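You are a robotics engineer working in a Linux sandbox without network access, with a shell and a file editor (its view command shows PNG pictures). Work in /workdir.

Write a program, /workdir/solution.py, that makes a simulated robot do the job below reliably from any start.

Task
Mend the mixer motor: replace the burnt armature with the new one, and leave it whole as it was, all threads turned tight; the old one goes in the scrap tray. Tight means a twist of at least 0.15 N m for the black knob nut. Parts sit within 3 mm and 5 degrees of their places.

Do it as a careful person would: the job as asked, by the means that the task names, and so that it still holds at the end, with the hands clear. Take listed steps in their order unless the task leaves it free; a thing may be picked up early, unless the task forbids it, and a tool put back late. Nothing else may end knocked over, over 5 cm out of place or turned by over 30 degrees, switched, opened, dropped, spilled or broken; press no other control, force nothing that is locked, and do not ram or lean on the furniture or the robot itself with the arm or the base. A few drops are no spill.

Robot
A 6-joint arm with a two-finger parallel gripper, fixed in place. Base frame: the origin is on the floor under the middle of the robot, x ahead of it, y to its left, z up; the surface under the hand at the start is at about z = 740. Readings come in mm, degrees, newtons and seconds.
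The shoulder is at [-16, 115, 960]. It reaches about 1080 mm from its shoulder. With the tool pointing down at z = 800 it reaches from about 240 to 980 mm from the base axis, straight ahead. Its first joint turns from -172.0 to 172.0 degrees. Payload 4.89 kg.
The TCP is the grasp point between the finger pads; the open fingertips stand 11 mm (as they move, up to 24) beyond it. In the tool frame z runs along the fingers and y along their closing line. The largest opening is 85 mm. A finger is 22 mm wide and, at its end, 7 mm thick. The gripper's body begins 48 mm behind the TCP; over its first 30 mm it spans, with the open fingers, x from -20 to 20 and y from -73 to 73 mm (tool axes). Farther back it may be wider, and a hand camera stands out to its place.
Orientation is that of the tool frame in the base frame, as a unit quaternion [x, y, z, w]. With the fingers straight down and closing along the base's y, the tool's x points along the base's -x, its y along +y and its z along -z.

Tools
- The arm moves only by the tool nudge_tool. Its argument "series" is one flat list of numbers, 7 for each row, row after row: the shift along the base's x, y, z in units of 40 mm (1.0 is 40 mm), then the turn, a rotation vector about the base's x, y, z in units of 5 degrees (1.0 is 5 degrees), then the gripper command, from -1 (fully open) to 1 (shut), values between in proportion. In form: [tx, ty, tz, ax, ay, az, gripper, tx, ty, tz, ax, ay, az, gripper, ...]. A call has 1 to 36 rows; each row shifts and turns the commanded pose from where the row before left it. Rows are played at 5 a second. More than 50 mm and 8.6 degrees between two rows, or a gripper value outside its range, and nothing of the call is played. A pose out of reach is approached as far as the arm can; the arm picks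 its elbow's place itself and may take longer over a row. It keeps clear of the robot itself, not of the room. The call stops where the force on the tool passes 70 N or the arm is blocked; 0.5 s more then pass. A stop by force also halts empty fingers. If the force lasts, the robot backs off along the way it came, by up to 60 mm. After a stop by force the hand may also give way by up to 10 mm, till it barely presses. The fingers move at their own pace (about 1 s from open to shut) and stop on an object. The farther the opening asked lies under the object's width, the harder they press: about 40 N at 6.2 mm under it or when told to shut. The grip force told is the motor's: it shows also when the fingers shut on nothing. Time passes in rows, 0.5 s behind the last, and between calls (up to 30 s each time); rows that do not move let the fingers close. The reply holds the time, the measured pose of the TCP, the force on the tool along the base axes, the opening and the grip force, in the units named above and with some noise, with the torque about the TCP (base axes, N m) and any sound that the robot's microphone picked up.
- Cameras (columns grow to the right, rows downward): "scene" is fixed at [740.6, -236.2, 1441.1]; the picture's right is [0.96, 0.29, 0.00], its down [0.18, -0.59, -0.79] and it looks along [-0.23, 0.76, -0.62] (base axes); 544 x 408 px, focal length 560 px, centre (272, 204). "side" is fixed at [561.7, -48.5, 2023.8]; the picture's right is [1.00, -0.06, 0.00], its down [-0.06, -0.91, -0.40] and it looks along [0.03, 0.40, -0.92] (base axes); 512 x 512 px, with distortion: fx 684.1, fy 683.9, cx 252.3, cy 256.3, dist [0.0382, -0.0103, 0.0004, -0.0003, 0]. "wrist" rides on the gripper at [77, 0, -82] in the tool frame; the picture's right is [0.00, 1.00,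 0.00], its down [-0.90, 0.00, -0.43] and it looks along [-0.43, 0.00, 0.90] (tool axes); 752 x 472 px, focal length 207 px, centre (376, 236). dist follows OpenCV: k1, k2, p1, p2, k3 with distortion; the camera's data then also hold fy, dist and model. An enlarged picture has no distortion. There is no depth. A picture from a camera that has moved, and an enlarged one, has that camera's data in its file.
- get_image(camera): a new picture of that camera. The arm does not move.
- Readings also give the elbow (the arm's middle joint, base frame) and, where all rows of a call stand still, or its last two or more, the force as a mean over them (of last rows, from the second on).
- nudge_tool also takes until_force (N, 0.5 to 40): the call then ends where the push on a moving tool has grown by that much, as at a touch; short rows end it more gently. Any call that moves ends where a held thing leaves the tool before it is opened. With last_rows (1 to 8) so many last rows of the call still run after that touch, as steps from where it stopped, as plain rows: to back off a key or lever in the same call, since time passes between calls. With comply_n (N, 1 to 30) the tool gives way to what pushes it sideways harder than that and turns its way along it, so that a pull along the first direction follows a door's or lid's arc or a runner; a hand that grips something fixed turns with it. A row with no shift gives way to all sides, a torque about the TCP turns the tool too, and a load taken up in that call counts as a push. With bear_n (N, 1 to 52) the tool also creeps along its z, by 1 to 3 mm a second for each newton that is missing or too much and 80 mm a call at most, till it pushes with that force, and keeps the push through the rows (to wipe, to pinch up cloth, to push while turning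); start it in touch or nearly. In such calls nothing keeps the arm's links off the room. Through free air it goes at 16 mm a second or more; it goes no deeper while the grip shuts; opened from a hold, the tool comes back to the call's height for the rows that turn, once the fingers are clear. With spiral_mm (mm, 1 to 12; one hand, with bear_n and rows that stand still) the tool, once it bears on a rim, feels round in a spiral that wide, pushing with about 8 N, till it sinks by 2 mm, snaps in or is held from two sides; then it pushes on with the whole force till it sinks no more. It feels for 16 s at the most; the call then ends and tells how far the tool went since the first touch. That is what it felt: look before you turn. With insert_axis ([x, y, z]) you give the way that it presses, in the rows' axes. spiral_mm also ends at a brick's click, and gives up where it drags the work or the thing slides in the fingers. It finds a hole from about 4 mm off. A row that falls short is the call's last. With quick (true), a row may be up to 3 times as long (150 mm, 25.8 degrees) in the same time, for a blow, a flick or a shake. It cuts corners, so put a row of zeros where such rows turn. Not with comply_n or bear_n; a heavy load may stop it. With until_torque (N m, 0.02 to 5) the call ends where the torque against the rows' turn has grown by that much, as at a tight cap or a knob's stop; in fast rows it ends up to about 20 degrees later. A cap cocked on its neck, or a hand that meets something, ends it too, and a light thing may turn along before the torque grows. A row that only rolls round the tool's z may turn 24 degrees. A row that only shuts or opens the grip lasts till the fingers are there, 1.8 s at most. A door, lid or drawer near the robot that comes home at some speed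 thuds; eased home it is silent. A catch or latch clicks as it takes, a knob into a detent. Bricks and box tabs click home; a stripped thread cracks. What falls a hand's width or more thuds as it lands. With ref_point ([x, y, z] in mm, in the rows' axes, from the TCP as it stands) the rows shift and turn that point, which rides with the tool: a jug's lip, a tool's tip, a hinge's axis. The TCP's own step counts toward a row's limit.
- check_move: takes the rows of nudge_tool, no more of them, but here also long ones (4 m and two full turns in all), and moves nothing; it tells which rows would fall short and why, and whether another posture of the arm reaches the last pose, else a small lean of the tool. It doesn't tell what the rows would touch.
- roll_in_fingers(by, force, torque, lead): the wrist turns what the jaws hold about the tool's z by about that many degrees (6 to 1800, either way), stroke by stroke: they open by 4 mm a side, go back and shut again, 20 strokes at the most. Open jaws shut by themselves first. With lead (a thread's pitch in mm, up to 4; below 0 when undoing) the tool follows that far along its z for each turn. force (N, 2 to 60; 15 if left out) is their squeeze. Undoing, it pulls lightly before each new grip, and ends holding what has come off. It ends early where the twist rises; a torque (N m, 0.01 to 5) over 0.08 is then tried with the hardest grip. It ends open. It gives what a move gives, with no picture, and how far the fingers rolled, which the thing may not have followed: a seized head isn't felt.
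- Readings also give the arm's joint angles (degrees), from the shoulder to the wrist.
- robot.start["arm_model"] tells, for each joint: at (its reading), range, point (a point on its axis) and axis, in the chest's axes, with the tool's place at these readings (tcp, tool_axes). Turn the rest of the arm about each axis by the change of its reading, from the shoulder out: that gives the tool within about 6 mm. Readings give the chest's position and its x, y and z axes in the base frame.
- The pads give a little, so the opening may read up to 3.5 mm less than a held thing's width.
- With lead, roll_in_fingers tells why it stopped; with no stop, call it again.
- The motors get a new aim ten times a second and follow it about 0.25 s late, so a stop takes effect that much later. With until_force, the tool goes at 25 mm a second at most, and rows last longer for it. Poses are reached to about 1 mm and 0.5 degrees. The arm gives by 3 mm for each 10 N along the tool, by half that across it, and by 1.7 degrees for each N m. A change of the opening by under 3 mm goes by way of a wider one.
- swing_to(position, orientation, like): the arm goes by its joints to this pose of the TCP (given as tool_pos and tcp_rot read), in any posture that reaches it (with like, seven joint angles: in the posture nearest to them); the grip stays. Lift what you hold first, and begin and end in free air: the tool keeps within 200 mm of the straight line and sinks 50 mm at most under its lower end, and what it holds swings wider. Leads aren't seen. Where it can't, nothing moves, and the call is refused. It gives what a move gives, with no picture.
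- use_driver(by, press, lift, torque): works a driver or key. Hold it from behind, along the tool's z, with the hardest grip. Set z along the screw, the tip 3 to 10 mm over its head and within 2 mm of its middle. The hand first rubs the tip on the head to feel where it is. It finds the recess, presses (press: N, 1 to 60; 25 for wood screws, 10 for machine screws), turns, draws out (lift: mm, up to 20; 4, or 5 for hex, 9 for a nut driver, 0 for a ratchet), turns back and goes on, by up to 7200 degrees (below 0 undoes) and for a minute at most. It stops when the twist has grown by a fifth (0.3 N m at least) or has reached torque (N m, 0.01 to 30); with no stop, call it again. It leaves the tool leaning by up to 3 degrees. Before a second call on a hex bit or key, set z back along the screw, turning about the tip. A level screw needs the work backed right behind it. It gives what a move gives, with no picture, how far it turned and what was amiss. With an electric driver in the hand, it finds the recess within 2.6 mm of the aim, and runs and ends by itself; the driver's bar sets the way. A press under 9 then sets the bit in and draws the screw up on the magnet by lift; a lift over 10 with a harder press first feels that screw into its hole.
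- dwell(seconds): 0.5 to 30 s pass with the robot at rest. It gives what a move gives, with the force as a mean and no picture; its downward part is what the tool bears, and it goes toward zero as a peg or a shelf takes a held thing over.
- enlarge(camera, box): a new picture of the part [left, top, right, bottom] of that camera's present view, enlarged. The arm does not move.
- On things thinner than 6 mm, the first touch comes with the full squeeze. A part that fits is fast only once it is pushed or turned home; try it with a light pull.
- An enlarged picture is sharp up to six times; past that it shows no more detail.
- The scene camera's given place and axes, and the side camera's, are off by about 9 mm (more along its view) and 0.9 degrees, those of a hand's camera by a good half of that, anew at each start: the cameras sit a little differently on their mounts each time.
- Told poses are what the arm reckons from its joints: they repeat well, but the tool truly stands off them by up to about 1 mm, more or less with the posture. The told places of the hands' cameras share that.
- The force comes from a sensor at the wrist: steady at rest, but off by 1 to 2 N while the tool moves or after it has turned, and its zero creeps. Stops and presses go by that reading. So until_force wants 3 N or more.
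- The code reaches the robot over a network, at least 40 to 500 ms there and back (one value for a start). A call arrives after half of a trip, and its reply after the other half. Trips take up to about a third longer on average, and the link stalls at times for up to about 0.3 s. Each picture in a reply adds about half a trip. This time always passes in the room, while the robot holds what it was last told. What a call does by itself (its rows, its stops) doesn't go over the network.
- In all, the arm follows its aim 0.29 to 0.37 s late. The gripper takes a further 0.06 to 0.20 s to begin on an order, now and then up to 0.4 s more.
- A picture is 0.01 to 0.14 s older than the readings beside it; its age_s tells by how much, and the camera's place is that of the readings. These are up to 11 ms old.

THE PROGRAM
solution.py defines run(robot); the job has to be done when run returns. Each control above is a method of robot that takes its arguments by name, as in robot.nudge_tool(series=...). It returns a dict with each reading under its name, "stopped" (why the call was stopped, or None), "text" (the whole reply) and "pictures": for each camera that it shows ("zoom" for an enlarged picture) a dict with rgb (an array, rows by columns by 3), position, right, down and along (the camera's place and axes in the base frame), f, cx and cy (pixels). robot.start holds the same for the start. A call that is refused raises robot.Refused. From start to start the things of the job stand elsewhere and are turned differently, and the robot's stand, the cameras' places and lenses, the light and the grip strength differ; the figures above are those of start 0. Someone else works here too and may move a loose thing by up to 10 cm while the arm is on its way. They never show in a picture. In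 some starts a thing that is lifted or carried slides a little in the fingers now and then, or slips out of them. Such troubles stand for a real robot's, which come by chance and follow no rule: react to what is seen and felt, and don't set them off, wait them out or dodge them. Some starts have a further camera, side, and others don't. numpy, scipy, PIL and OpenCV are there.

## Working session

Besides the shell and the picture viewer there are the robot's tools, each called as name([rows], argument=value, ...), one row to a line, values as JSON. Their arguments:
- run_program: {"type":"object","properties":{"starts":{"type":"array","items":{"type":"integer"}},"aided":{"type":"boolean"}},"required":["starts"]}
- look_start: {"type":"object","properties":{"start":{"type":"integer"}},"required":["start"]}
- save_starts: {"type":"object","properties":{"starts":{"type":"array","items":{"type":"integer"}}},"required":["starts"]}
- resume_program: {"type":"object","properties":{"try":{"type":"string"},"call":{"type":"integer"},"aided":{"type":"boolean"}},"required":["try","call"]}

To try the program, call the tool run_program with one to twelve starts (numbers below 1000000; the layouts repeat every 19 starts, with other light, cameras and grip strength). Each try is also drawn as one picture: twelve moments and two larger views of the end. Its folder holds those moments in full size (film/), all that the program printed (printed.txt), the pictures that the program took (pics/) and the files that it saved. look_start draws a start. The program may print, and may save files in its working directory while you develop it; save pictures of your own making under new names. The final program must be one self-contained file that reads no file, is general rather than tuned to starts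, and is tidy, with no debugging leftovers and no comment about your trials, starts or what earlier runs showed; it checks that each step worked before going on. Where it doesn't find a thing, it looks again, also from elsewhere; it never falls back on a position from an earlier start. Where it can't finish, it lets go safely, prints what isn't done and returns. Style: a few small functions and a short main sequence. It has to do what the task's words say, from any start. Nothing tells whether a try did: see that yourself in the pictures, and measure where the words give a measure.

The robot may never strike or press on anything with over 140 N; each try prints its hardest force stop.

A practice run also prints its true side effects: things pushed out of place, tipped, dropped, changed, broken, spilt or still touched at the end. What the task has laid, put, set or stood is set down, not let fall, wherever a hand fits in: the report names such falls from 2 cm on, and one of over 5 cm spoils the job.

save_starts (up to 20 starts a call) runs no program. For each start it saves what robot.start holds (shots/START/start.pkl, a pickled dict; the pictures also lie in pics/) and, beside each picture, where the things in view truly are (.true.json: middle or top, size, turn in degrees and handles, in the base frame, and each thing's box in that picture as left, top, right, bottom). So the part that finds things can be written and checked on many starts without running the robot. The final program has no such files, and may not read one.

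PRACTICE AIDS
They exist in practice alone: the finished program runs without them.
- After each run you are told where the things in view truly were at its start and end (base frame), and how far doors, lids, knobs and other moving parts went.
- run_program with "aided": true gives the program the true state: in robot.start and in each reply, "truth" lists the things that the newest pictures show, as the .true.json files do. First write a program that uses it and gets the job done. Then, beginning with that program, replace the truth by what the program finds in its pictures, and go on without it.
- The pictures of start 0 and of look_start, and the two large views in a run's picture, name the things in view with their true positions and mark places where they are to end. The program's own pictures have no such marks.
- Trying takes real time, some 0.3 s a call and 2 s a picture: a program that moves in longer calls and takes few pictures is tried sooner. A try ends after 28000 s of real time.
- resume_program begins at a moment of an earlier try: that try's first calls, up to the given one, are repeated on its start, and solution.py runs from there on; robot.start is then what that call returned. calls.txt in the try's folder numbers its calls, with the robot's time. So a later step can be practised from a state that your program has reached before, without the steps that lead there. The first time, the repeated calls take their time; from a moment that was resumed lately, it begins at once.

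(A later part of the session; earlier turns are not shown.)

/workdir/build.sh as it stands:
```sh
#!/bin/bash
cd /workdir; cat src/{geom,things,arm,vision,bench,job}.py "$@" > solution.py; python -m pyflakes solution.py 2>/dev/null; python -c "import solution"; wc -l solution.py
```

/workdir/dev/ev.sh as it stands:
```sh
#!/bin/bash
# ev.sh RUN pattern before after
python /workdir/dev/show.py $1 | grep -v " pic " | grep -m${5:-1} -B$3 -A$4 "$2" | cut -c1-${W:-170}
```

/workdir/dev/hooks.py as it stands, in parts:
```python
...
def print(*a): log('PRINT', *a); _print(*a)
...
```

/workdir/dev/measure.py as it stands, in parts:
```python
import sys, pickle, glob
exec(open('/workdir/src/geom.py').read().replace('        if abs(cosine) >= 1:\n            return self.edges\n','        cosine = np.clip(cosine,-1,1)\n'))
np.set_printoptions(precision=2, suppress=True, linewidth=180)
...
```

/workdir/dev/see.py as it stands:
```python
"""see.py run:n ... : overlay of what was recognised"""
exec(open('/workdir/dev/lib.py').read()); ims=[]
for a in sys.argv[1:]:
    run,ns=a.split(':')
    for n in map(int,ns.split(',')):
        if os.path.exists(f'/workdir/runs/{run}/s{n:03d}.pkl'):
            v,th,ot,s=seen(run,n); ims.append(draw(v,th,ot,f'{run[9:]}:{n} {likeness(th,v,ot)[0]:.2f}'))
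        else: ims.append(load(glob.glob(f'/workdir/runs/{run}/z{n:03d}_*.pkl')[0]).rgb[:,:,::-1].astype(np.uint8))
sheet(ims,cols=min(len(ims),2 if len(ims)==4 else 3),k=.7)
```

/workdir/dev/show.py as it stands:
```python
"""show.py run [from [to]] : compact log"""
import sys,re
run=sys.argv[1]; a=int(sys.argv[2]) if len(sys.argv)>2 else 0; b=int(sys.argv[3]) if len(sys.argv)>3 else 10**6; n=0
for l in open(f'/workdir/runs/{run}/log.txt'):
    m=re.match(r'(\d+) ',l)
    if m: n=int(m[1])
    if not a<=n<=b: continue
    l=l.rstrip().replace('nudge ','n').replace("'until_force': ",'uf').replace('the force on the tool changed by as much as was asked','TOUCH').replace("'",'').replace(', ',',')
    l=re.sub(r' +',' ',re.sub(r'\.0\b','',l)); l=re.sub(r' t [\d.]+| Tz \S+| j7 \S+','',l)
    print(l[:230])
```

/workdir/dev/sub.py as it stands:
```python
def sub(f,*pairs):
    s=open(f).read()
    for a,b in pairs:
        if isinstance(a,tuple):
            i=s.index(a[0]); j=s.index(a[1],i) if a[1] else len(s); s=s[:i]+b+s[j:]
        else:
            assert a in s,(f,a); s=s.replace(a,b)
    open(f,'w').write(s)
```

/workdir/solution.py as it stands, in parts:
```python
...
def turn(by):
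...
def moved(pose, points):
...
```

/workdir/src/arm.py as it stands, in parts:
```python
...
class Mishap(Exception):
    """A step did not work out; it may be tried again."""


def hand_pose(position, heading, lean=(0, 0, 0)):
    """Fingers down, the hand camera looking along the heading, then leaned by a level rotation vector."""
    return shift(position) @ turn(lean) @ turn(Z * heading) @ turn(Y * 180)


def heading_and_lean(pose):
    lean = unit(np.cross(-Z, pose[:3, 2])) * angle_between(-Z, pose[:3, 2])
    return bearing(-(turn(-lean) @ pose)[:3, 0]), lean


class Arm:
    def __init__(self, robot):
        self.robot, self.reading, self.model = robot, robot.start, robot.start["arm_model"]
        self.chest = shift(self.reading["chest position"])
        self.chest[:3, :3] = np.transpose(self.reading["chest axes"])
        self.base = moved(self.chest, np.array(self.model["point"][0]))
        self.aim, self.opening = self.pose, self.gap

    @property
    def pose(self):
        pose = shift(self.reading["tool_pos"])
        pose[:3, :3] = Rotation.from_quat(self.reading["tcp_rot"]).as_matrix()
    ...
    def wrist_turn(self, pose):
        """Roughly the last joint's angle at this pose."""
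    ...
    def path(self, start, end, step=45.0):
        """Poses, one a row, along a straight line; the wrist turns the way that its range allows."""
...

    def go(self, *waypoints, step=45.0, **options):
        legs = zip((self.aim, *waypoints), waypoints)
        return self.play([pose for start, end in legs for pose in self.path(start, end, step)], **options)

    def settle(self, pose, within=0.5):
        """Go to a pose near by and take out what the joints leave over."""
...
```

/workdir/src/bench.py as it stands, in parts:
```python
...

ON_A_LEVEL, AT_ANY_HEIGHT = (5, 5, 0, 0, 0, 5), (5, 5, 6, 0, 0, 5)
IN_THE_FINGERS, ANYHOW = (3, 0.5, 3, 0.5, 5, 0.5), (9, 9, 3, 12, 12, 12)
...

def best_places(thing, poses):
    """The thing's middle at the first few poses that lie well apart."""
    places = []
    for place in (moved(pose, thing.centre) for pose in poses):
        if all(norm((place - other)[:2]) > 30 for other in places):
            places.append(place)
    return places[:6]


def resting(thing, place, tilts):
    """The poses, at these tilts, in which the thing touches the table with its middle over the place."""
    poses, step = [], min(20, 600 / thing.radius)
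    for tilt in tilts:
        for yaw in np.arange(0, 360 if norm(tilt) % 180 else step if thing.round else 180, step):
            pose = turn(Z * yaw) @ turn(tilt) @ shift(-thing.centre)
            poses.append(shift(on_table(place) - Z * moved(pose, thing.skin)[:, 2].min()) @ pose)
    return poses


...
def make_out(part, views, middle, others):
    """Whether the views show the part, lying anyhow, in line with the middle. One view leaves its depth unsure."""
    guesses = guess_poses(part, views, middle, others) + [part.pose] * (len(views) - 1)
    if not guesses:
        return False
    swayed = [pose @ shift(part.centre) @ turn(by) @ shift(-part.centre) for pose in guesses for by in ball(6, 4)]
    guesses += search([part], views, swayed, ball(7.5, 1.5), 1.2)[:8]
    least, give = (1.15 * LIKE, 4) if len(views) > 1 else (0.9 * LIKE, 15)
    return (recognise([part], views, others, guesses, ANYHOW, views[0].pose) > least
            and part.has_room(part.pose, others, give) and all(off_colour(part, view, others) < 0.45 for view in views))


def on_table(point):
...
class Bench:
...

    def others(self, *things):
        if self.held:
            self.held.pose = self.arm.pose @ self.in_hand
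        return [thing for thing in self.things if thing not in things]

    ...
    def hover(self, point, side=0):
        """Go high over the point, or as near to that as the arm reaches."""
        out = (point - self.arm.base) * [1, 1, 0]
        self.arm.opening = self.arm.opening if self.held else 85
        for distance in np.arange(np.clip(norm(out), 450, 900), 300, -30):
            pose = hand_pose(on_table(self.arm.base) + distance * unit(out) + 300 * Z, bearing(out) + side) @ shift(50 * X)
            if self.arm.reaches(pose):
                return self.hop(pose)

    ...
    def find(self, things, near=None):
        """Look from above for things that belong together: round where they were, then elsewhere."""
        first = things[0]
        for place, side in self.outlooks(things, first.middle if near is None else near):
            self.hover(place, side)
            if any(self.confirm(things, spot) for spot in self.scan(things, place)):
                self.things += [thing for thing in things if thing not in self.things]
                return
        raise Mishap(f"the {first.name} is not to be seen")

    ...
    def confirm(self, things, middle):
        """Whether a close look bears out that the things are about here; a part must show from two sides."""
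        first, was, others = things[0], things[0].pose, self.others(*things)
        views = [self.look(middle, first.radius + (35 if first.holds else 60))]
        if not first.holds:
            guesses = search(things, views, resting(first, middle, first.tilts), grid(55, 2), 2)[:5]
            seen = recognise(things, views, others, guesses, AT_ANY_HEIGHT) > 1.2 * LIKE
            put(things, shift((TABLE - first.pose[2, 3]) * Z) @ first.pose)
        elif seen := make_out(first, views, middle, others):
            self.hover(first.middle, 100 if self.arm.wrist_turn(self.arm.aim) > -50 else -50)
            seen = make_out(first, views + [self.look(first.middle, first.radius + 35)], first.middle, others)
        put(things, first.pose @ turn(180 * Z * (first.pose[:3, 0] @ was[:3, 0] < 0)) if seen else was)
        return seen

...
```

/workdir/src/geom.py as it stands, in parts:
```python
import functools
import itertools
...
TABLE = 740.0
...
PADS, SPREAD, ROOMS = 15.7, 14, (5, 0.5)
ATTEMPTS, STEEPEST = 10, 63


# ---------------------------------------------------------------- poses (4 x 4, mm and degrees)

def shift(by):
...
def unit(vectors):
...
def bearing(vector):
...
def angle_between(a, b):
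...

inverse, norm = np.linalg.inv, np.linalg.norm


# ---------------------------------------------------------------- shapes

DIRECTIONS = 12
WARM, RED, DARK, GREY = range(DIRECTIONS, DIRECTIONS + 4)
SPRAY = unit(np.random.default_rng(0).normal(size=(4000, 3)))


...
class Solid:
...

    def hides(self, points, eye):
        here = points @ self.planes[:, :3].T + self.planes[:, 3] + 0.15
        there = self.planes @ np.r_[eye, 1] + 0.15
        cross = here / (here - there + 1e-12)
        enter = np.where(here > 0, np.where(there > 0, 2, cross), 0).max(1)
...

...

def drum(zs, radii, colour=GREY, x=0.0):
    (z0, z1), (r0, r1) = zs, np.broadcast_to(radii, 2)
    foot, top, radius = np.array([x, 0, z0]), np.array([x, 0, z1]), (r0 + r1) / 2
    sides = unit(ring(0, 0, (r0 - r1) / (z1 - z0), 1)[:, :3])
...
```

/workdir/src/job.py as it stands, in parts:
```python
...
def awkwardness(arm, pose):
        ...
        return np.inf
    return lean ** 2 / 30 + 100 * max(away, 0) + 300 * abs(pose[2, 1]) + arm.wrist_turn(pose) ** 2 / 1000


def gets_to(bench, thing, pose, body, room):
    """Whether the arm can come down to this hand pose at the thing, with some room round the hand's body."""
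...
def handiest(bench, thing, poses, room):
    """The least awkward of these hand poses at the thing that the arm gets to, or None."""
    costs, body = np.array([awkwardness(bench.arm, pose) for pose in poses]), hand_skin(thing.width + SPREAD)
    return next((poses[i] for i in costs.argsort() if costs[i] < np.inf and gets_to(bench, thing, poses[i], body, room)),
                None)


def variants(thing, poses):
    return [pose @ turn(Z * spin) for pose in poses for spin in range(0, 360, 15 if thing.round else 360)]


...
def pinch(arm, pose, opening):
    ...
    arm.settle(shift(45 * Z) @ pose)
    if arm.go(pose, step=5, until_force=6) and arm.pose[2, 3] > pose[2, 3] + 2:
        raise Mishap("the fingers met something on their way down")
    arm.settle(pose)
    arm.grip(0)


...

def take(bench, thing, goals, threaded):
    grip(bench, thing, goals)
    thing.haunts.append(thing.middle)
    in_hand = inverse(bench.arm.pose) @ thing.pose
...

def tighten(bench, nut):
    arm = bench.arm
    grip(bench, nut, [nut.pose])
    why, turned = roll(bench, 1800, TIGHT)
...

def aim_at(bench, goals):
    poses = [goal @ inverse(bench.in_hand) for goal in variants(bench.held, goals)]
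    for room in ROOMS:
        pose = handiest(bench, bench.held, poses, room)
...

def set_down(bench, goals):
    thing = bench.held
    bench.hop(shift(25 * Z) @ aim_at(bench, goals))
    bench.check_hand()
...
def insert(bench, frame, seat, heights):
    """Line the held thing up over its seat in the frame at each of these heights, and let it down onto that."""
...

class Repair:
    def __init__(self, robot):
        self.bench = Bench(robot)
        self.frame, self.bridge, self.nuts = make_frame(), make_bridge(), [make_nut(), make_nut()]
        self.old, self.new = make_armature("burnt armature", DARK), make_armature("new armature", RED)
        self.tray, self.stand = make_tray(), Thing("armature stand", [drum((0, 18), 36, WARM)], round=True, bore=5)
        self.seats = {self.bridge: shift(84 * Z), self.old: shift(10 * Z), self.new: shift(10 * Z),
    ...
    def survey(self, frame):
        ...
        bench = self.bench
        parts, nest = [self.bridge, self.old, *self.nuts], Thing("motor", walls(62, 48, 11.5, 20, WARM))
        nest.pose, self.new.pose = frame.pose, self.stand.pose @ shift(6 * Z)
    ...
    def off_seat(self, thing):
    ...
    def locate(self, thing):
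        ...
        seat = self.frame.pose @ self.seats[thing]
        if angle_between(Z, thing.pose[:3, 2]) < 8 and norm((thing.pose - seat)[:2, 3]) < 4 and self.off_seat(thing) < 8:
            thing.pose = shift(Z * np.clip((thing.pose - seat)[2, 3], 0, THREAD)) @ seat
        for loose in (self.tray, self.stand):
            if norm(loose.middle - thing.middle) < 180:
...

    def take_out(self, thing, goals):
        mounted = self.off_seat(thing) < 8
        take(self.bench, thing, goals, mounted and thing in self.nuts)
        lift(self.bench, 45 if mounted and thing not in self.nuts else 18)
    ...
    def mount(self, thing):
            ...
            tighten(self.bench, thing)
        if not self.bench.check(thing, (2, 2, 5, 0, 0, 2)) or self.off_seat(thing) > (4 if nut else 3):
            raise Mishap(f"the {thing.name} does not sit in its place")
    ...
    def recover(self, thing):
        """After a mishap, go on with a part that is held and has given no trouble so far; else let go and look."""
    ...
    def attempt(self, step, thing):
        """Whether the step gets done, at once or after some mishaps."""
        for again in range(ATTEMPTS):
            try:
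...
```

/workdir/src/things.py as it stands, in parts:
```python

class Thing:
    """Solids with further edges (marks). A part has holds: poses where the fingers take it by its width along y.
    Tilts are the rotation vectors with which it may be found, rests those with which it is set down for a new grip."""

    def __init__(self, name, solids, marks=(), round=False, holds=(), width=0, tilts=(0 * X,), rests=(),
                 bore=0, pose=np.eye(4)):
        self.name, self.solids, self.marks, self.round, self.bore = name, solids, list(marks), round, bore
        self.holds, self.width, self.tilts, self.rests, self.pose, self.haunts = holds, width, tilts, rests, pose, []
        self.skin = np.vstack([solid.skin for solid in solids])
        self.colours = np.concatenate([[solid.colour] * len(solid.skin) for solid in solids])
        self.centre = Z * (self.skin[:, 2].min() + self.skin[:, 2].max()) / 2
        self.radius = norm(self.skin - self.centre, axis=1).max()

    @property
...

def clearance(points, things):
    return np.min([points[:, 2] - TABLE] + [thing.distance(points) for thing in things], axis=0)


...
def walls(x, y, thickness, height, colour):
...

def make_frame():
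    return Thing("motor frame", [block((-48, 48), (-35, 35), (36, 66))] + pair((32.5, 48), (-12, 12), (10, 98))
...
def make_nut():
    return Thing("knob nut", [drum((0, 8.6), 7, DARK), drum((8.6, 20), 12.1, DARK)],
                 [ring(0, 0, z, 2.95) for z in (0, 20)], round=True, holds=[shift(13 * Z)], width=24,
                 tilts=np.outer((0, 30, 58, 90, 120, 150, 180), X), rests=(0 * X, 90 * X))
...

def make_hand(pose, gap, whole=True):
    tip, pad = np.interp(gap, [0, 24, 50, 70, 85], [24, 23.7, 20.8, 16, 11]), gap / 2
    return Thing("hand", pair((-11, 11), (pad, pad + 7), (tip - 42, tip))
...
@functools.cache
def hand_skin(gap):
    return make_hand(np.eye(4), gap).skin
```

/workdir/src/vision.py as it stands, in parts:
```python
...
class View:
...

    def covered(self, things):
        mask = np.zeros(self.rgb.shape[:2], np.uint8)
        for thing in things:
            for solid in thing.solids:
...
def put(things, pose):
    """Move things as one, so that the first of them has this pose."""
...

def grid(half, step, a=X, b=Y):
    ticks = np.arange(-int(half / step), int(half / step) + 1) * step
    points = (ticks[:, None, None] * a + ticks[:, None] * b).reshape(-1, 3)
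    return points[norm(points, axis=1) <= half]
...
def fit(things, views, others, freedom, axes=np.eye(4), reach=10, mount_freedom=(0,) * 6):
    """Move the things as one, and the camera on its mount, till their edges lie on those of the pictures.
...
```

```bash
cd /workdir && dev/ev.sh 018_start1 "fingers met" 4 0 3; dev/ev.sh 018_start11 "fingers met" 4 0 2
```

```text
155 n13 [477.6,651.5,841.4] h80 l6.2 F [-4.6,3.3,-0.8] gap 70.4 0.1
 SEE 156 burnt armature 0.83 [476. 625. 765.] tilt 78.6 err [-0.2 1. 0.5] t79
157 n1 [478.1,650.6,831.3] h80 l6.2 F [-4.8,4.2,-0.6] gap 37.2 0.2
158 n10 {uf6} [478.5,650.8,791] h80 l6.2 F [-0.1,-0.9,0.7] gap 37.2 0.1 stopped in row 10: TOUCH
PRINT Trouble in scrap the burnt armature: the fingers met something on their way down
--
 SEE 168 burnt armature 0.84 [475. 625. 766.] tilt 78.1 err [-0.8 1. 0.9] t79
169 n1 [478.8,650.9,831.6] h81 l5.1 F [0.3,-0.5,-0.4] gap 37.2 0
170 n1 [478,650.8,831.6] h81 l5.1 F [0.6,-0.4,-0.7] gap 37.2 0.1
171 n10 {uf6} [477.7,650.6,790.9] h81 l5.1 F [-1.3,0.1,1.8] gap 37.2 0.1 stopped in row 10: TOUCH
PRINT Trouble in scrap the burnt armature: the fingers met something on their way down
--
 SEE 181 burnt armature 0.83 [475. 625. 765.] tilt 78.2 err [-0.6 1.1 0.1] t79
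182 n1 [480.6,649.1,830.9] h82 l3.8 F [-0.6,0.2,0] gap 37.2 0.1
183 n1 [480,650,831.2] h82 l3.8 F [-0.8,0.4,0] gap 37.2 0
184 n10 {uf6} [480.2,650,793.5] h82 l3.6 F [-0.3,0.6,1.2] gap 37.2 0 stopped in row 10: TOUCH
PRINT Trouble in scrap the burnt armature: the fingers met something on their way down
206 n1 [607.5,556.4,832.9] h-105 l24.1 F [-2.5,-2.4,-4.5] gap 37.2 0.1
207 n1 [607.5,556.1,831.9] h-105 l24.4 F [-3.1,-2.5,-4] gap 37.2 0.2
208 n1 [606.7,555.9,832.9] h-106 l24.5 F [-3.1,-2.3,-4.6] gap 37.2 0.1
209 n10 {uf6} [606.9,556.2,796.2] h-105 l24.7 F [0.2,-2.1,-0.3] gap 36.8 0 stopped in row 10: TOUCH
PRINT Trouble in mount the new armature: the fingers met something on their way down
--
218 n1 [607.3,555.9,832.6] h76 l24.1 F [5.5,3.4,4.7] gap 36.8 0
219 n1 [608.1,556,831.8] h77 l23.7 F [5.3,3.5,5.3] gap 36.8 0
220 n1 [608.5,555.2,832] h76 l23.7 F [5.2,3.5,4.8] gap 36.8 0.1
221 n10 {uf6} [608.8,553.9,789.1] h76 l23.8 F [0.5,-1.4,-0.5] gap 36.8 0 stopped in row 10: TOUCH
PRINT Trouble in mount the new armature: the fingers met something on their way downTraceback (most recent call last):
  File "/workdir/dev/show.py", line 10, in <module>
    print(l[:230])
    ~~~~~^^^^^^^^^
BrokenPipeError: [Errno 32] Broken pipe
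```

```bash
cd /workdir && export OMP_NUM_THREADS=1 OPENBLAS_NUM_THREADS=1; python dev/show.py 018_start11 195 240 | grep -v " pic " | cut -c1-150 | head -50; python dev/see.py 018_start1:156,181 018_start11:205,217
```

```text
 SEE 195 new armature 0.84 [601. 526. 770.] tilt 83.9 err [0.2 1.8 0.4] t84
 CONFIRM True [602. 530. 768.] [601. 526. 770.] tilt 83.9 err [0.2 1.8 0.4] t84
 SEE 196 scrap tray 0.81 [612. 614. 751.] tilt 0 err [ 0.1 4. -3.8] t0
 CONFIRM True [611. 601. 755.] [612. 614. 755.] tilt 0 err [0.1 4. 0. ] t0
197 n14 [611.4,555.1,842.7] h79 l25.7 F [2,0.7,0] gap 70 0.2
 SEE 198 new armature 0.86 [601. 526. 770.] tilt 83.9 err [0.2 1.6 0.4] t84
199 n28 [609.5,554.7,842.8] h-105 l24.2 F [-3.3,-2,-3.9] gap 70 0
 SEE 200 new armature 0.87 [601. 526. 770.] tilt 83.9 err [-0. 1.8 0.4] t84
201 n28 [612.2,554.4,843.3] h79 l25.7 F [2.3,0.8,1] gap 70 0
 SEE 202 new armature 0.87 [601. 525. 770.] tilt 83.9 err [0.1 1.3 0.4] t84
203 n28 [609.5,555.1,843.3] h-105 l24.1 F [-3.2,-2.1,-4.3] gap 70 0
 SEE 204 new armature 0.88 [601. 526. 770.] tilt 83.9 err [-0.2 1.7 0.4] t84
205 n1 [609.5,555.1,832.8] h-105 l24.1 F [-3.5,-2.1,-4.5] gap 37.2 0
206 n1 [607.5,556.4,832.9] h-105 l24.1 F [-2.5,-2.4,-4.5] gap 37.2 0.1
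207 n1 [607.5,556.1,831.9] h-105 l24.4 F [-3.1,-2.5,-4] gap 37.2 0.2
208 n1 [606.7,555.9,832.9] h-106 l24.5 F [-3.1,-2.3,-4.6] gap 37.2 0.1
209 n10 {uf6} [606.9,556.2,796.2] h-105 l24.7 F [0.2,-2.1,-0.3] gap 36.8 0 stopped in row 10: TOUCH
PRINT Trouble in mount the new armature: the fingers met something on their way down
210 n1 [606.6,556.3,797] h-105 l24.6 F [-0.3,0.3,-0.3] gap 50.8 0.1
211 n25 [564.4,491.3,1041.1] h44 l0.4 F [4.1,2.8,4] gap 84.8 0
 SEE 212 new armature 0.84 [601. 526. 768.] tilt 83.4 err [ 0.3 2.5 -2. ] t84
213 n14 [641.9,497.1,1040.6] h144 l0.5 F [5.4,4.2,6.6] gap 84.8 0.1
 SEE 214 new armature 0.84 [601. 526. 770.] tilt 83.8 err [-0.2 2.1 -0.4] t84
 CONFIRM True [601. 526. 770.] [601. 526. 770.] tilt 83.8 err [-0.2 2.1 -0.4] t84
 SEE 215 scrap tray 0.80 [612. 614. 751.] tilt 0 err [ 0.1 3. -3.9] t0
 CONFIRM True [612. 614. 755.] [612. 614. 755.] tilt 0 err [0.1 3. 0. ] t0
216 n14 [606.8,556.7,842.7] h76 l24.2 F [5.4,3.7,4.7] gap 70 0.2
 SEE 217 new armature 0.87 [601. 525. 770.] tilt 83.8 err [ 0. 1.3 -0.4] t84
218 n1 [607.3,555.9,832.6] h76 l24.1 F [5.5,3.4,4.7] gap 36.8 0
219 n1 [608.1,556,831.8] h77 l23.7 F [5.3,3.5,5.3] gap 36.8 0
220 n1 [608.5,555.2,832] h76 l23.7 F [5.2,3.5,4.8] gap 36.8 0.1
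221 n10 {uf6} [608.8,553.9,789.1] h76 l23.8 F [0.5,-1.4,-0.5] gap 36.8 0 stopped in row 10: TOUCH
PRINT Trouble in mount the new armature: the fingers met something on their way down
222 n1 [608.4,555,789.2] h76 l23.8 F [1.3,-1.6,0.3] gap 50.8 0.1
223 n18 [564.9,492.5,1040.7] h44 l0.1 F [-2,-0.8,-1.1] gap 85.3 0
 SEE 224 new armature 0.85 [600. 527. 770.] tilt 83.8 err [-0.1 2.5 -0.2] t84
225 n14 [640.9,499.2,1040.2] h144 l0.4 F [0,1,1.4] gap 85.3 0.1
 SEE 226 new armature 0.83 [600. 527. 770.] tilt 83.8 err [-0. 2.5 -0.3] t84
 CONFIRM True [601. 525. 770.] [600. 527. 770.] tilt 83.8 err [-0. 2.5 -0.3] t84
 SEE 227 scrap tray 0.79 [611. 616. 751.] tilt 0 err [-0.8 3.3 -3.9] t0
 CONFIRM True [612. 614. 755.] [611. 616. 755.] tilt 0 err [-0.8 3.3 0. ] t0
228 n14 [606.3,558.8,842.1] h77 l23.7 F [-0.1,-0.3,-0.6] gap 70.4 0.1
 SEE 229 new armature 0.87 [600. 526. 770.] tilt 83.8 err [ 0. 1.8 -0.3] t84
230 n1 [606.3,557.9,832.2] h77 l23.7 F [0.5,-0.1,0] gap 37.2 0.1
231 n1 [606.6,557,832.3] h77 l23.7 F [0.5,0,-0.4] gap 37.2 0
232 n1 [607,556,832.1] h77 l23.7 F [0.5,0,-0.3] gap 37.2 0.1
233 n10 {uf6} [607,555.9,786.9] h77 l23.7 F [0.1,-1.2,1] gap 37.2 0
234 n1 [607,556,786.9] h77 l23.7 F [0.1,-1.1,1.3] gap 37.2 0.1
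235 n1 [606.9,556.1,786.9] h77 l23.7 F [0.1,-0.6,0.2] gap 22 35.4
236 n4 {uf13} [607.1,556,804.5] h77 l23.8 F [0.2,0.5,-4.4] gap 22 34.6Traceback (most recent call last):
  File "/workdir/dev/see.py", line 8, in <module>
    else: ims.append(load(glob.glob(f'/workdir/runs/{run}/z{n:03d}_*.pkl')[0]).rgb[:,:,::-1].astype(np.uint8))
                          ~~~~~~~~~~~~~~~~~~~~~~~~~~~~~~~~~~~~~~~~~~~~~~~~^^^
IndexError: list index out of range
```

View /tmp/b.png

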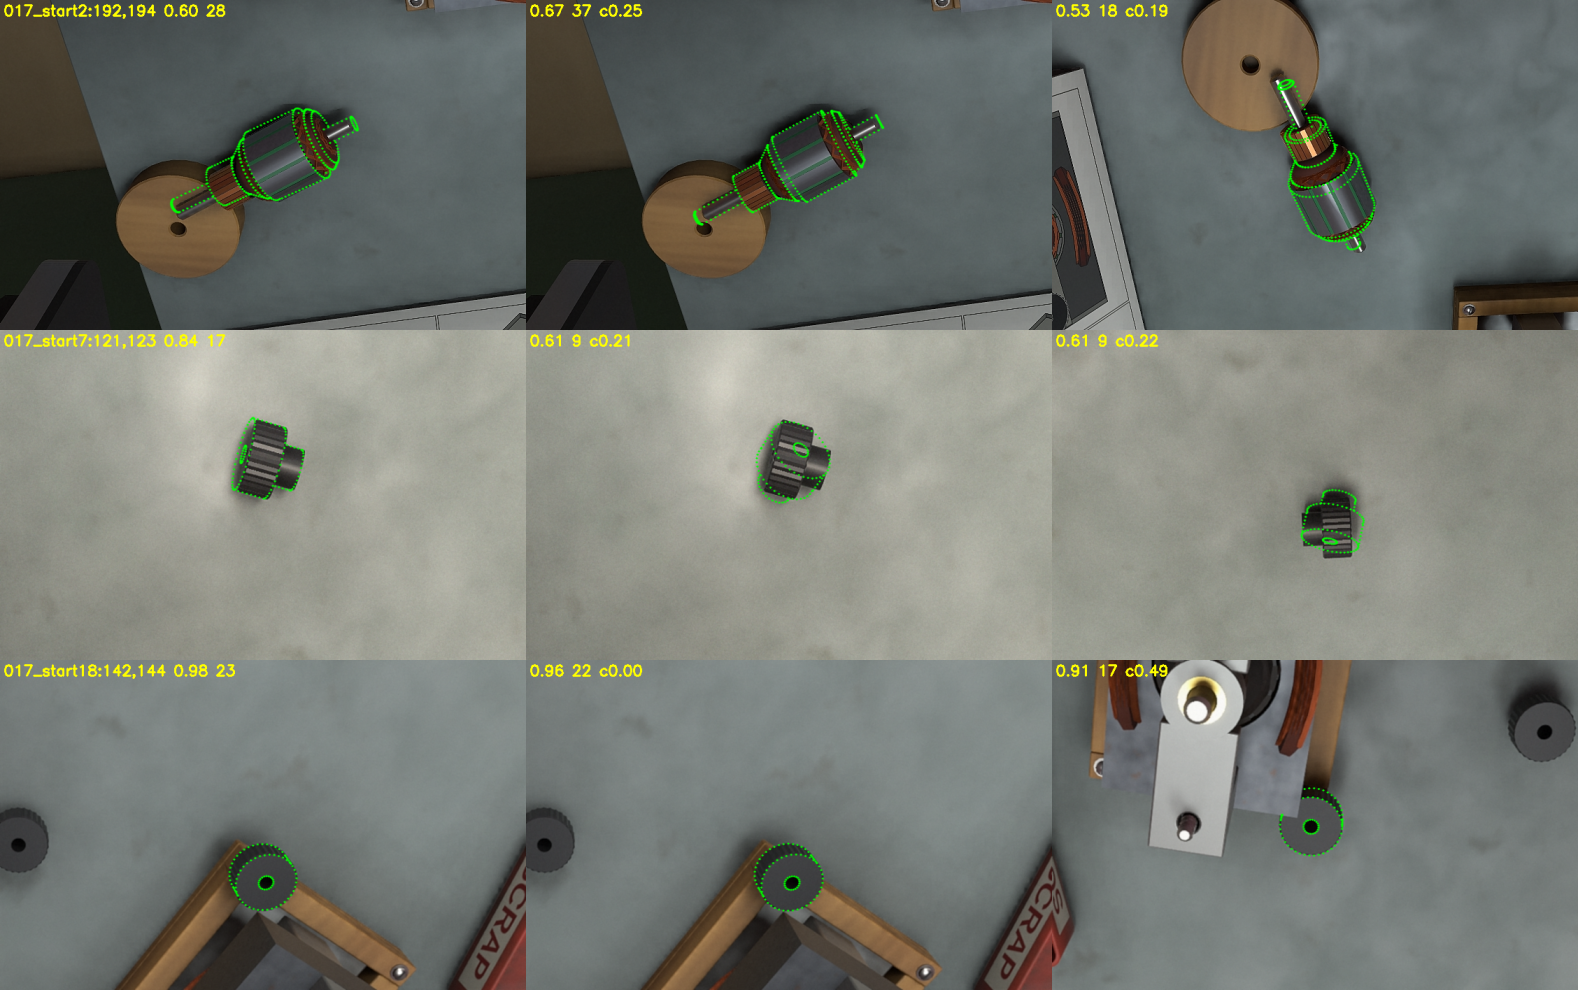

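```bash
cd /workdir && export OMP_NUM_THREADS=1 OPENBLAS_NUM_THREADS=1; python dev/see.py 018_start1:156 018_start11:204,215
```

```text
(no output)
```

View /tmp/b.png

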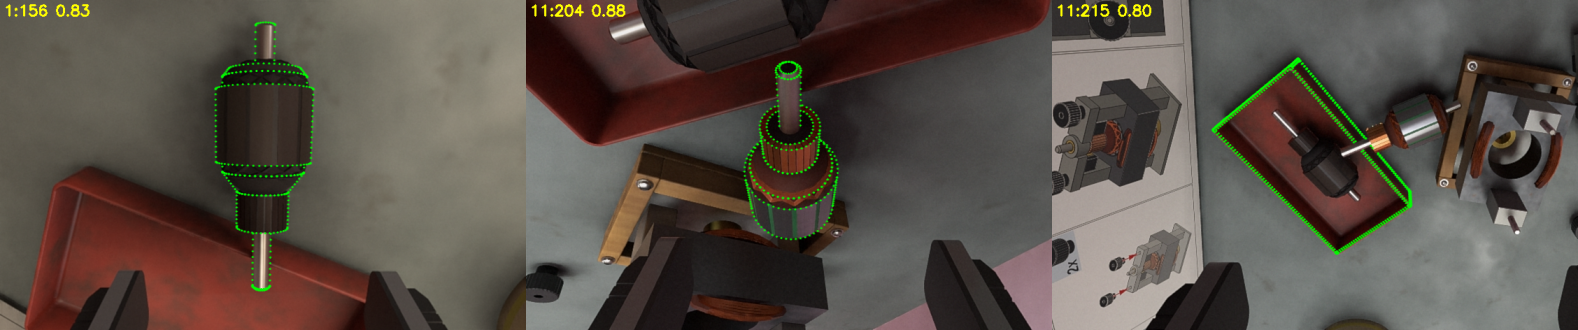

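```bash
cd /workdir && export OMP_NUM_THREADS=1 OPENBLAS_NUM_THREADS=1; cp -r src src_018 && cat > /tmp/e.py <<'EOF'
import sys; sys.path.insert(0,'/workdir/dev')
from sub import sub
sub('/workdir/src/things.py',
('''def hand_skin(gap):
    return make_hand(np.eye(4), gap).skin
''','''def hand_skin(gap):
    """Points over the hand at this opening, and over the fingertips once they have closed in."""
    closed = make_hand(np.eye(4), gap - SPREAD)
    return np.vstack([make_hand(np.eye(4), gap).skin] + [tip.skin for tip in closed.solids[:2]])
'''))
sub('/workdir/src/bench.py',
('''            put(things, shift((TABLE - first.pose[2, 3]) * Z) @ first.pose)
''','''            put(things, shift((TABLE - first.pose[2, 3]) * Z) @ first.pose)
            fit(things, views, others, ON_A_LEVEL)
'''),
('raise Mishap(f"the {first.name} is not to be seen")','raise Lost(f"the {first.name} is not to be seen")'))
sub('/workdir/src/arm.py',
('''it may be tried again."""
''','''it may be tried again."""


class Lost(Mishap):
    """A search of the whole table did not turn a thing up."""
'''))
sub('/workdir/src/job.py',
('''    if arm.go(pose, step=5, until_force=6) and arm.pose[2, 3] > pose[2, 3] + 2:
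        raise Mishap("the fingers met something on their way down")
    arm.settle(pose)
''','''    if not arm.go(pose, step=5, until_force=6):
        arm.settle(pose)
    elif arm.pose[2, 3] > pose[2, 3] + 5:
        raise Mishap("the fingers met something on their way down")
'''),
('''    return lean ** 2 / 30 + 100 * max(away, 0) + 300 * abs(pose[2, 1]) + arm.wrist_turn(pose) ** 2 / 1000
''','''    wrist = arm.wrist_turn(pose) - 0.1 * arm.reading["joint angles"][-1]
    return lean ** 2 / 30 + 100 * max(away, 0) + 300 * abs(pose[2, 1]) + wrist ** 2 / 1000
'''),
(('        for again in range(ATTEMPTS):','        return False\n\n\ndef run'),'''        mishaps = []
        while len(mishaps) < ATTEMPTS and mishaps.count(Lost) < SEARCHES:
            try:
                if mishaps:
                    self.recover(thing)
                step(thing)
                return True
            except (Mishap, self.bench.robot.Refused) as mishap:
                print(f"Trouble in '{step.__name__} the {thing.name}': {mishap}")
                mishaps.append(type(mishap))
'''))
sub('/workdir/src/geom.py',('ATTEMPTS, STEEPEST = 10, 63','ATTEMPTS, SEARCHES, STEEPEST = 10, 2, 63'))
EOF
python /tmp/e.py && time python dev/t14.py 180
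```

```text
knob  0 {'gg': 6, 'g': 9, 'P30/0': 5}
knob  58 {'P30/0': 11, 'g': 3, 'P30/1': 5, 'gg': 1}
knob  90 {'P30/0': 12, 'X': 1, 'P30/1': 2, 'gg': 2, 'P20/0': 2, 'P20/1': 1}
knob  180 {'P30/0': 5, 'X': 2, 'gg': 13}
new a 90 {'P40/0': 3, 'P60/1': 1, 'gg': 4, 'g': 7, 'P80/0': 1, 'P50/0': 3, 'P70/0': 1}
beari 0 {'g': 12, 'P40/1': 2, 'P30/0': 2, 'P50/0': 2, 'P30/1': 1, 'P40/-1': 1}
beari 71 {'P40/0': 1, 'gg': 19}
beari 90 {'P60/0': 1, 'gg': 16, 'P30/0': 1, 'P20/0': 1, 'P50/0': 1}
beari 180 {'gg': 12, 'P50/0': 2, 'P40/0': 4, 'P30/0': 2}
11.70581579208374 [11, 12, 30]
real	6m42.444s
user	12m54.126s
sys	0m11.168s
```

```bash
cd /workdir && cat > /tmp/e.py <<'EOF'
import sys; sys.path.insert(0,'/workdir/dev')
from sub import sub
sub('/workdir/src/geom.py',
(('import functools','# ---------------------------------------------------------------- poses'),'''"""Mend the mixer motor: knob nuts and bearing bridge off, burnt armature into the scrap tray, new armature in,
bridge and nuts back on, nuts tight.

Each thing is modelled by a few blocks and drums, and is found by laying the model's edges on those of the pictures.
A step that goes wrong raises a Mishap; the part is then looked for anew and the step is tried again.
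Lengths are in mm, angles in degrees, forces in N; a pose is a 4 x 4 matrix.
"""
import functools
import itertools

import cv2
import numpy as np
from numpy.linalg import inv as inverse, norm
from scipy.spatial.distance import cdist
from scipy.spatial.transform import Rotation

X, Y, Z = np.eye(3)
TABLE = 740.0               # height of the table top
STUDS = (40, -40)           # the studs' places along the motor's x
PITCH, THREAD = 0.8, 5.0    # the studs' pitch, and how far a nut runs down on its thread
TIGHT = 0.25                # N m that the nuts are turned to
PADS = 15.7                 # how far beyond the TCP a part is held
SPREAD = 14                 # how much wider than a part the fingers open
ROOMS = (5, 0.5)            # clearance round the hand: wished for, and least
STEEPEST = 63               # the hand's largest lean
ATTEMPTS, SEARCHES = 10, 2  # mishaps, and fruitless searches, after which a step is given up


'''),
('poses (4 x 4, mm and degrees)','poses'),
('''

inverse, norm = np.linalg.inv, np.linalg.norm
''',''),
('''DIRECTIONS = 12
WARM, RED, DARK, GREY = range(DIRECTIONS, DIRECTIONS + 4)
SPRAY = unit(np.random.default_rng(0).normal(size=(4000, 3)))
''','''DIRECTIONS = 12  # a picture's evidence has one map for each edge direction, then one for each colour
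WARM, RED, DARK, GREY = range(DIRECTIONS, DIRECTIONS + 4)
RAYS = unit(np.random.default_rng(0).normal(size=(4000, 3)))
'''),('SPRAY[','RAYS['),
('''    def hides(self, points, eye):
''','''    def hides(self, points, eye):
        """For each point, whether the body stands between it and the eye."""
'''),
('''def drum(zs, radii, colour=GREY, x=0.0):
''','''def drum(zs, radii, colour=GREY, x=0.0):
    """An upright cylinder or, with two radii, a cone."""
'''))
sub('/workdir/src/things.py',
(('class Thing:','        self.skin = np.vstack'),'''class Thing:
    """Solids that move as one.

    marks: further edges; bore: the radius of a hole along z; holds: poses where the fingers take it, across its
    width along y; tilts: rotation vectors with which it may be found; rests: those with which it is set down for
    a new grip; haunts: the places that it was taken from or brought to.
    """

    def __init__(self, name, solids, marks=(), is_round=False, bore=0, holds=(), width=0, tilts=(0 * X,), rests=(),
                 pose=np.eye(4)):
        self.name, self.solids, self.marks, self.is_round, self.bore = name, solids, list(marks), is_round, bore
        self.holds, self.width, self.tilts, self.rests, self.pose, self.haunts = holds, width, tilts, rests, pose, []
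'''),
('round=True','is_round=True'),
('''def clearance(points, things):
''','''def clearance(points, things):
    """Each point's distance from the table or the nearest of the things."""
'''),
('''def make_frame():''','''# ---------------------------------------------------------------- the things of the job, each with its foot at z = 0

def make_frame():'''),
('''def make_hand(pose, gap, whole=True):
''','''def make_stand():
    return Thing("armature stand", [drum((0, 18), 36, WARM)], is_round=True, bore=5)


def make_nest():
    return Thing("motor", walls(62, 48, 11.5, 20, WARM))


def make_hand(pose, gap, whole=True):
    """The gripper round its TCP; the whole hand has the wrist and the camera too."""
'''))
sub('/workdir/src/arm.py',
('''def heading_and_lean(pose):
''','''def heading_and_lean(pose):
    """The inverse of hand_pose."""
'''),
('''class Arm:
''','''class Arm:
    """The newest reading, and the pose (aim) and opening that the robot is told."""

'''),
('''    def go(self, *waypoints, step=45.0, **options):
''','''    def go(self, *waypoints, step=45.0, **options):
        """Play the straight lines through the waypoints, in rows of at most this step."""
'''))
sub('/workdir/src/vision.py',
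('''    def covered(self, things):
''','''    def covered(self, things):
        """The pixels that the things take up."""
'''),
('''def grid(half, step, a=X, b=Y):
''','''def grid(half, step, a=X, b=Y):
    """Evenly spaced offsets that fill a disc in the plane of a and b."""
'''))
sub('/workdir/src/bench.py',
(('ON_A_LEVEL, AT_ANY_HEIGHT =','\n\ndef best_places'),'''ON_A_LEVEL, AT_ANY_HEIGHT = (5, 5, 0, 0, 0, 5), (5, 5, 6, 0, 0, 5)  # freedoms of a fit
ON_ITS_SEAT, IN_THE_FINGERS, ANYHOW = (2, 2, 5, 0, 0, 2), (3, 0.5, 3, 0.5, 5, 0.5), (9, 9, 3, 12, 12, 12)
LIKE = 0.55  # the share of a thing's edges that a picture has to bear out
'''),
('thing.round','thing.is_round'),
('''            pose = hand_pose(on_table(self.arm.base) + distance * unit(out) + 300 * Z, bearing(out) + side) @ shift(50 * X)
''','''            position = on_table(self.arm.base) + distance * unit(out) + 300 * Z
            pose = hand_pose(position, bearing(out) + side) @ shift(50 * X)
'''),
('''    def others(self, *things):
''','''    def others(self, *things):
        """All known things but these; a held one is where the hand has taken it."""
'''))
sub('/workdir/src/job.py',
('thing.round','thing.is_round'),('(2, 2, 5, 0, 0, 2)','ON_ITS_SEAT'),
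('Thing("armature stand", [drum((0, 18), 36, WARM)], round=True, bore=5)','make_stand()'),
('Thing("motor", walls(62, 48, 11.5, 20, WARM))','make_nest()'),
('''    return next((poses[i] for i in costs.argsort() if costs[i] < np.inf and gets_to(bench, thing, poses[i], body, room)),
                None)
''','''    ranked = [poses[i] for i in costs.argsort() if costs[i] < np.inf]
    return next((pose for pose in ranked if gets_to(bench, thing, pose, body, room)), None)
'''),
('''def variants(thing, poses):
''','''def variants(thing, poses):
    """The poses and, for a round thing, their turns about its axis."""
'''),
('''def take(bench, thing, goals, threaded):
''','''def take(bench, thing, goals, threaded):
    """Grip the thing and, if it is threaded on, unscrew it."""
'''),
('''def tighten(bench, nut):
''','''def tighten(bench, nut):
    """Run the nut down its stud till the twist is reached."""
'''),
('''def aim_at(bench, goals):
''','''def aim_at(bench, goals):
    """The handiest hand pose that has the held thing at one of the goals."""
'''),
('''def set_down(bench, goals):
''','''def set_down(bench, goals):
    """Carry the held thing to one of the goals, and let go once it touches the table."""
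'''),
('''class Repair:
''','''class Repair:
    """The steps of the job; seats are the parts' poses in the motor frame."""

'''),
('''        if angle_between(Z, thing.pose[:3, 2]) < 8 and norm((thing.pose - seat)[:2, 3]) < 4 and self.off_seat(thing) < 8:
            thing.pose = shift(Z * np.clip((thing.pose - seat)[2, 3], 0, THREAD)) @ seat
''','''        off = (thing.pose - seat)[:3, 3]
        if angle_between(Z, thing.pose[:3, 2]) < 8 and norm(off[:2]) < 4 and norm(off) < 8:
            thing.pose = shift(Z * np.clip(off[2], 0, THREAD)) @ seat
'''),
('''    def take_out(self, thing, goals):
''','''    def take_out(self, thing, goals):
        """Take the part and lift it straight up till it is free."""
'''))
EOF
python /tmp/e.py && sed -i 's/round=True/is_round=True/g' dev/lib.py && ./build.sh && awk 'length>120{print FILENAME": "FNR}' solution.py; python -m pycodestyle --max-line-length=120 solution.py 2>&1 | head; sed -n 1,40p solution.py
```

```text
1209 solution.py
solution.py: 844
python3.13: No module named pycodestyle
"""Mend the mixer motor: knob nuts and bearing bridge off, burnt armature into the scrap tray, new armature in,
bridge and nuts back on, nuts tight.

Each thing is modelled by a few blocks and drums, and is found by laying the model's edges on those of the pictures.
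A step that goes wrong raises a Mishap; the part is then looked for anew and the step is tried again.
Lengths are in mm, angles in degrees, forces in N; a pose is a 4 x 4 matrix.
"""
import functools
import itertools

import cv2
import numpy as np
from numpy.linalg import inv as inverse, norm
from scipy.spatial.distance import cdist
from scipy.spatial.transform import Rotation

X, Y, Z = np.eye(3)
TABLE = 740.0               # height of the table top
STUDS = (40, -40)           # the studs' places along the motor's x
PITCH, THREAD = 0.8, 5.0    # the studs' pitch, and how far a nut runs down on its thread
TIGHT = 0.25                # N m that the nuts are turned to
PADS = 15.7                 # how far beyond the TCP a part is held
SPREAD = 14                 # how much wider than a part the fingers open
ROOMS = (5, 0.5)            # clearance round the hand: wished for, and least
STEEPEST = 63               # the hand's largest lean
ATTEMPTS, SEARCHES = 10, 2  # mishaps, and fruitless searches, after which a step is given up


# ---------------------------------------------------------------- poses

def shift(by):
    pose = np.eye(4)
    pose[:3, 3] = by
    return pose


def turn(by):
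    pose = np.eye(4)
    pose[:3, :3] = cv2.Rodrigues(np.radians(by))[0]
    return pose
```

```bash
cd /workdir && sed -n 844p solution.py && python - <<'EOF'
import sys; sys.path.insert(0,'/workdir/dev')
from sub import sub
sub('/workdir/src/job.py',
('''            yield from (hold @ turn(Z * spin) @ grasp for spin in range(0, 360, 15 if thing.is_round else 180))''','''            yield from (hold @ turn(Z * spin) @ grasp for spin in range(0, 360, 15 if thing.is_round else 180))'''))
EOF
sed -n 830,850p solution.py
```

```text
        if all(handiest(bench, thing, [pose @ grasp for pose in poses], room) is not None for poses in ([start], goals)):

def plan_grasp(bench, thing, start, goals):
    """A hand pose at the thing, lying at the start, with which it can also be put at one of the goals, or None."""
    tips = np.array(list(itertools.product((-11, 11), (-19, 19), [PADS + 8])))
    goals, options = variants(thing, goals), []
    downs = np.array([-goal[2, :3] for goal in goals])
    for grasp in grasps(thing):
        lean = angle_between(downs, grasp[:3, 2]).min()
        if lean < STEEPEST:
            options.append((awkwardness(bench.arm, start @ grasp) + max(lean - 30, 0) ** 2 / 8, grasp))
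    options = [grasp for cost, grasp in sorted(options, key=lambda entry: entry[0]) if cost < np.inf]
    for room, grasp in itertools.product(ROOMS, options):
        for pose in (start, goals[(downs @ grasp[:3, 2]).argmax()]):
            grasp = shift(pose[2, :3] * max(0, TABLE + 1 - moved(pose @ grasp, tips)[:, 2].min())) @ grasp
        if all(handiest(bench, thing, [pose @ grasp for pose in poses], room) is not None for poses in ([start], goals)):
            return start @ grasp


def plan_pinch(bench, thing):
    """A hand pose, with its opening, that has the fingers on either side of some piece of the thing, or None."""
    skin, options = moved(thing.pose, thing.skin), []
```

```bash
cd /workdir && python - <<'EOF'
import sys; sys.path.insert(0,'/workdir/dev')
from sub import sub
sub('/workdir/src/job.py',
('''def plan_grasp(bench, thing, start, goals):
    """A hand pose at the thing, lying at the start, with which it can also be put at one of the goals, or None."""
    tips = np.array(list(itertools.product((-11, 11), (-19, 19), [PADS + 8])))
''','''def off_the_table(grasp, pose):
    """The grasp, raised as far as the fingertips need to clear the table when the thing has this pose."""
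    tips = np.array(list(itertools.product((-11, 11), (-19, 19), [PADS + 8])))
    return shift(pose[2, :3] * max(0, TABLE + 1 - moved(pose @ grasp, tips)[:, 2].min())) @ grasp


def plan_grasp(bench, thing, start, goals):
    """A hand pose at the thing, lying at the start, with which it can also be put at one of the goals, or None."""
'''),
('''        for pose in (start, goals[(downs @ grasp[:3, 2]).argmax()]):
            grasp = shift(pose[2, :3] * max(0, TABLE + 1 - moved(pose @ grasp, tips)[:, 2].min())) @ grasp
        if all(handiest(bench, thing, [pose @ grasp for pose in poses], room) is not None for poses in ([start], goals)):
''','''        grasp = off_the_table(off_the_table(grasp, start), goals[(downs @ grasp[:3, 2]).argmax()])
        if all(handiest(bench, thing, [pose @ grasp for pose in end], room) is not None for end in ([start], goals)):
'''))
EOF
./build.sh && awk 'length>120{print FILENAME": "FNR}' solution.py; cp solution.py /workdir/dev/solution_v1.py
```

```text
1213 solution.py
```

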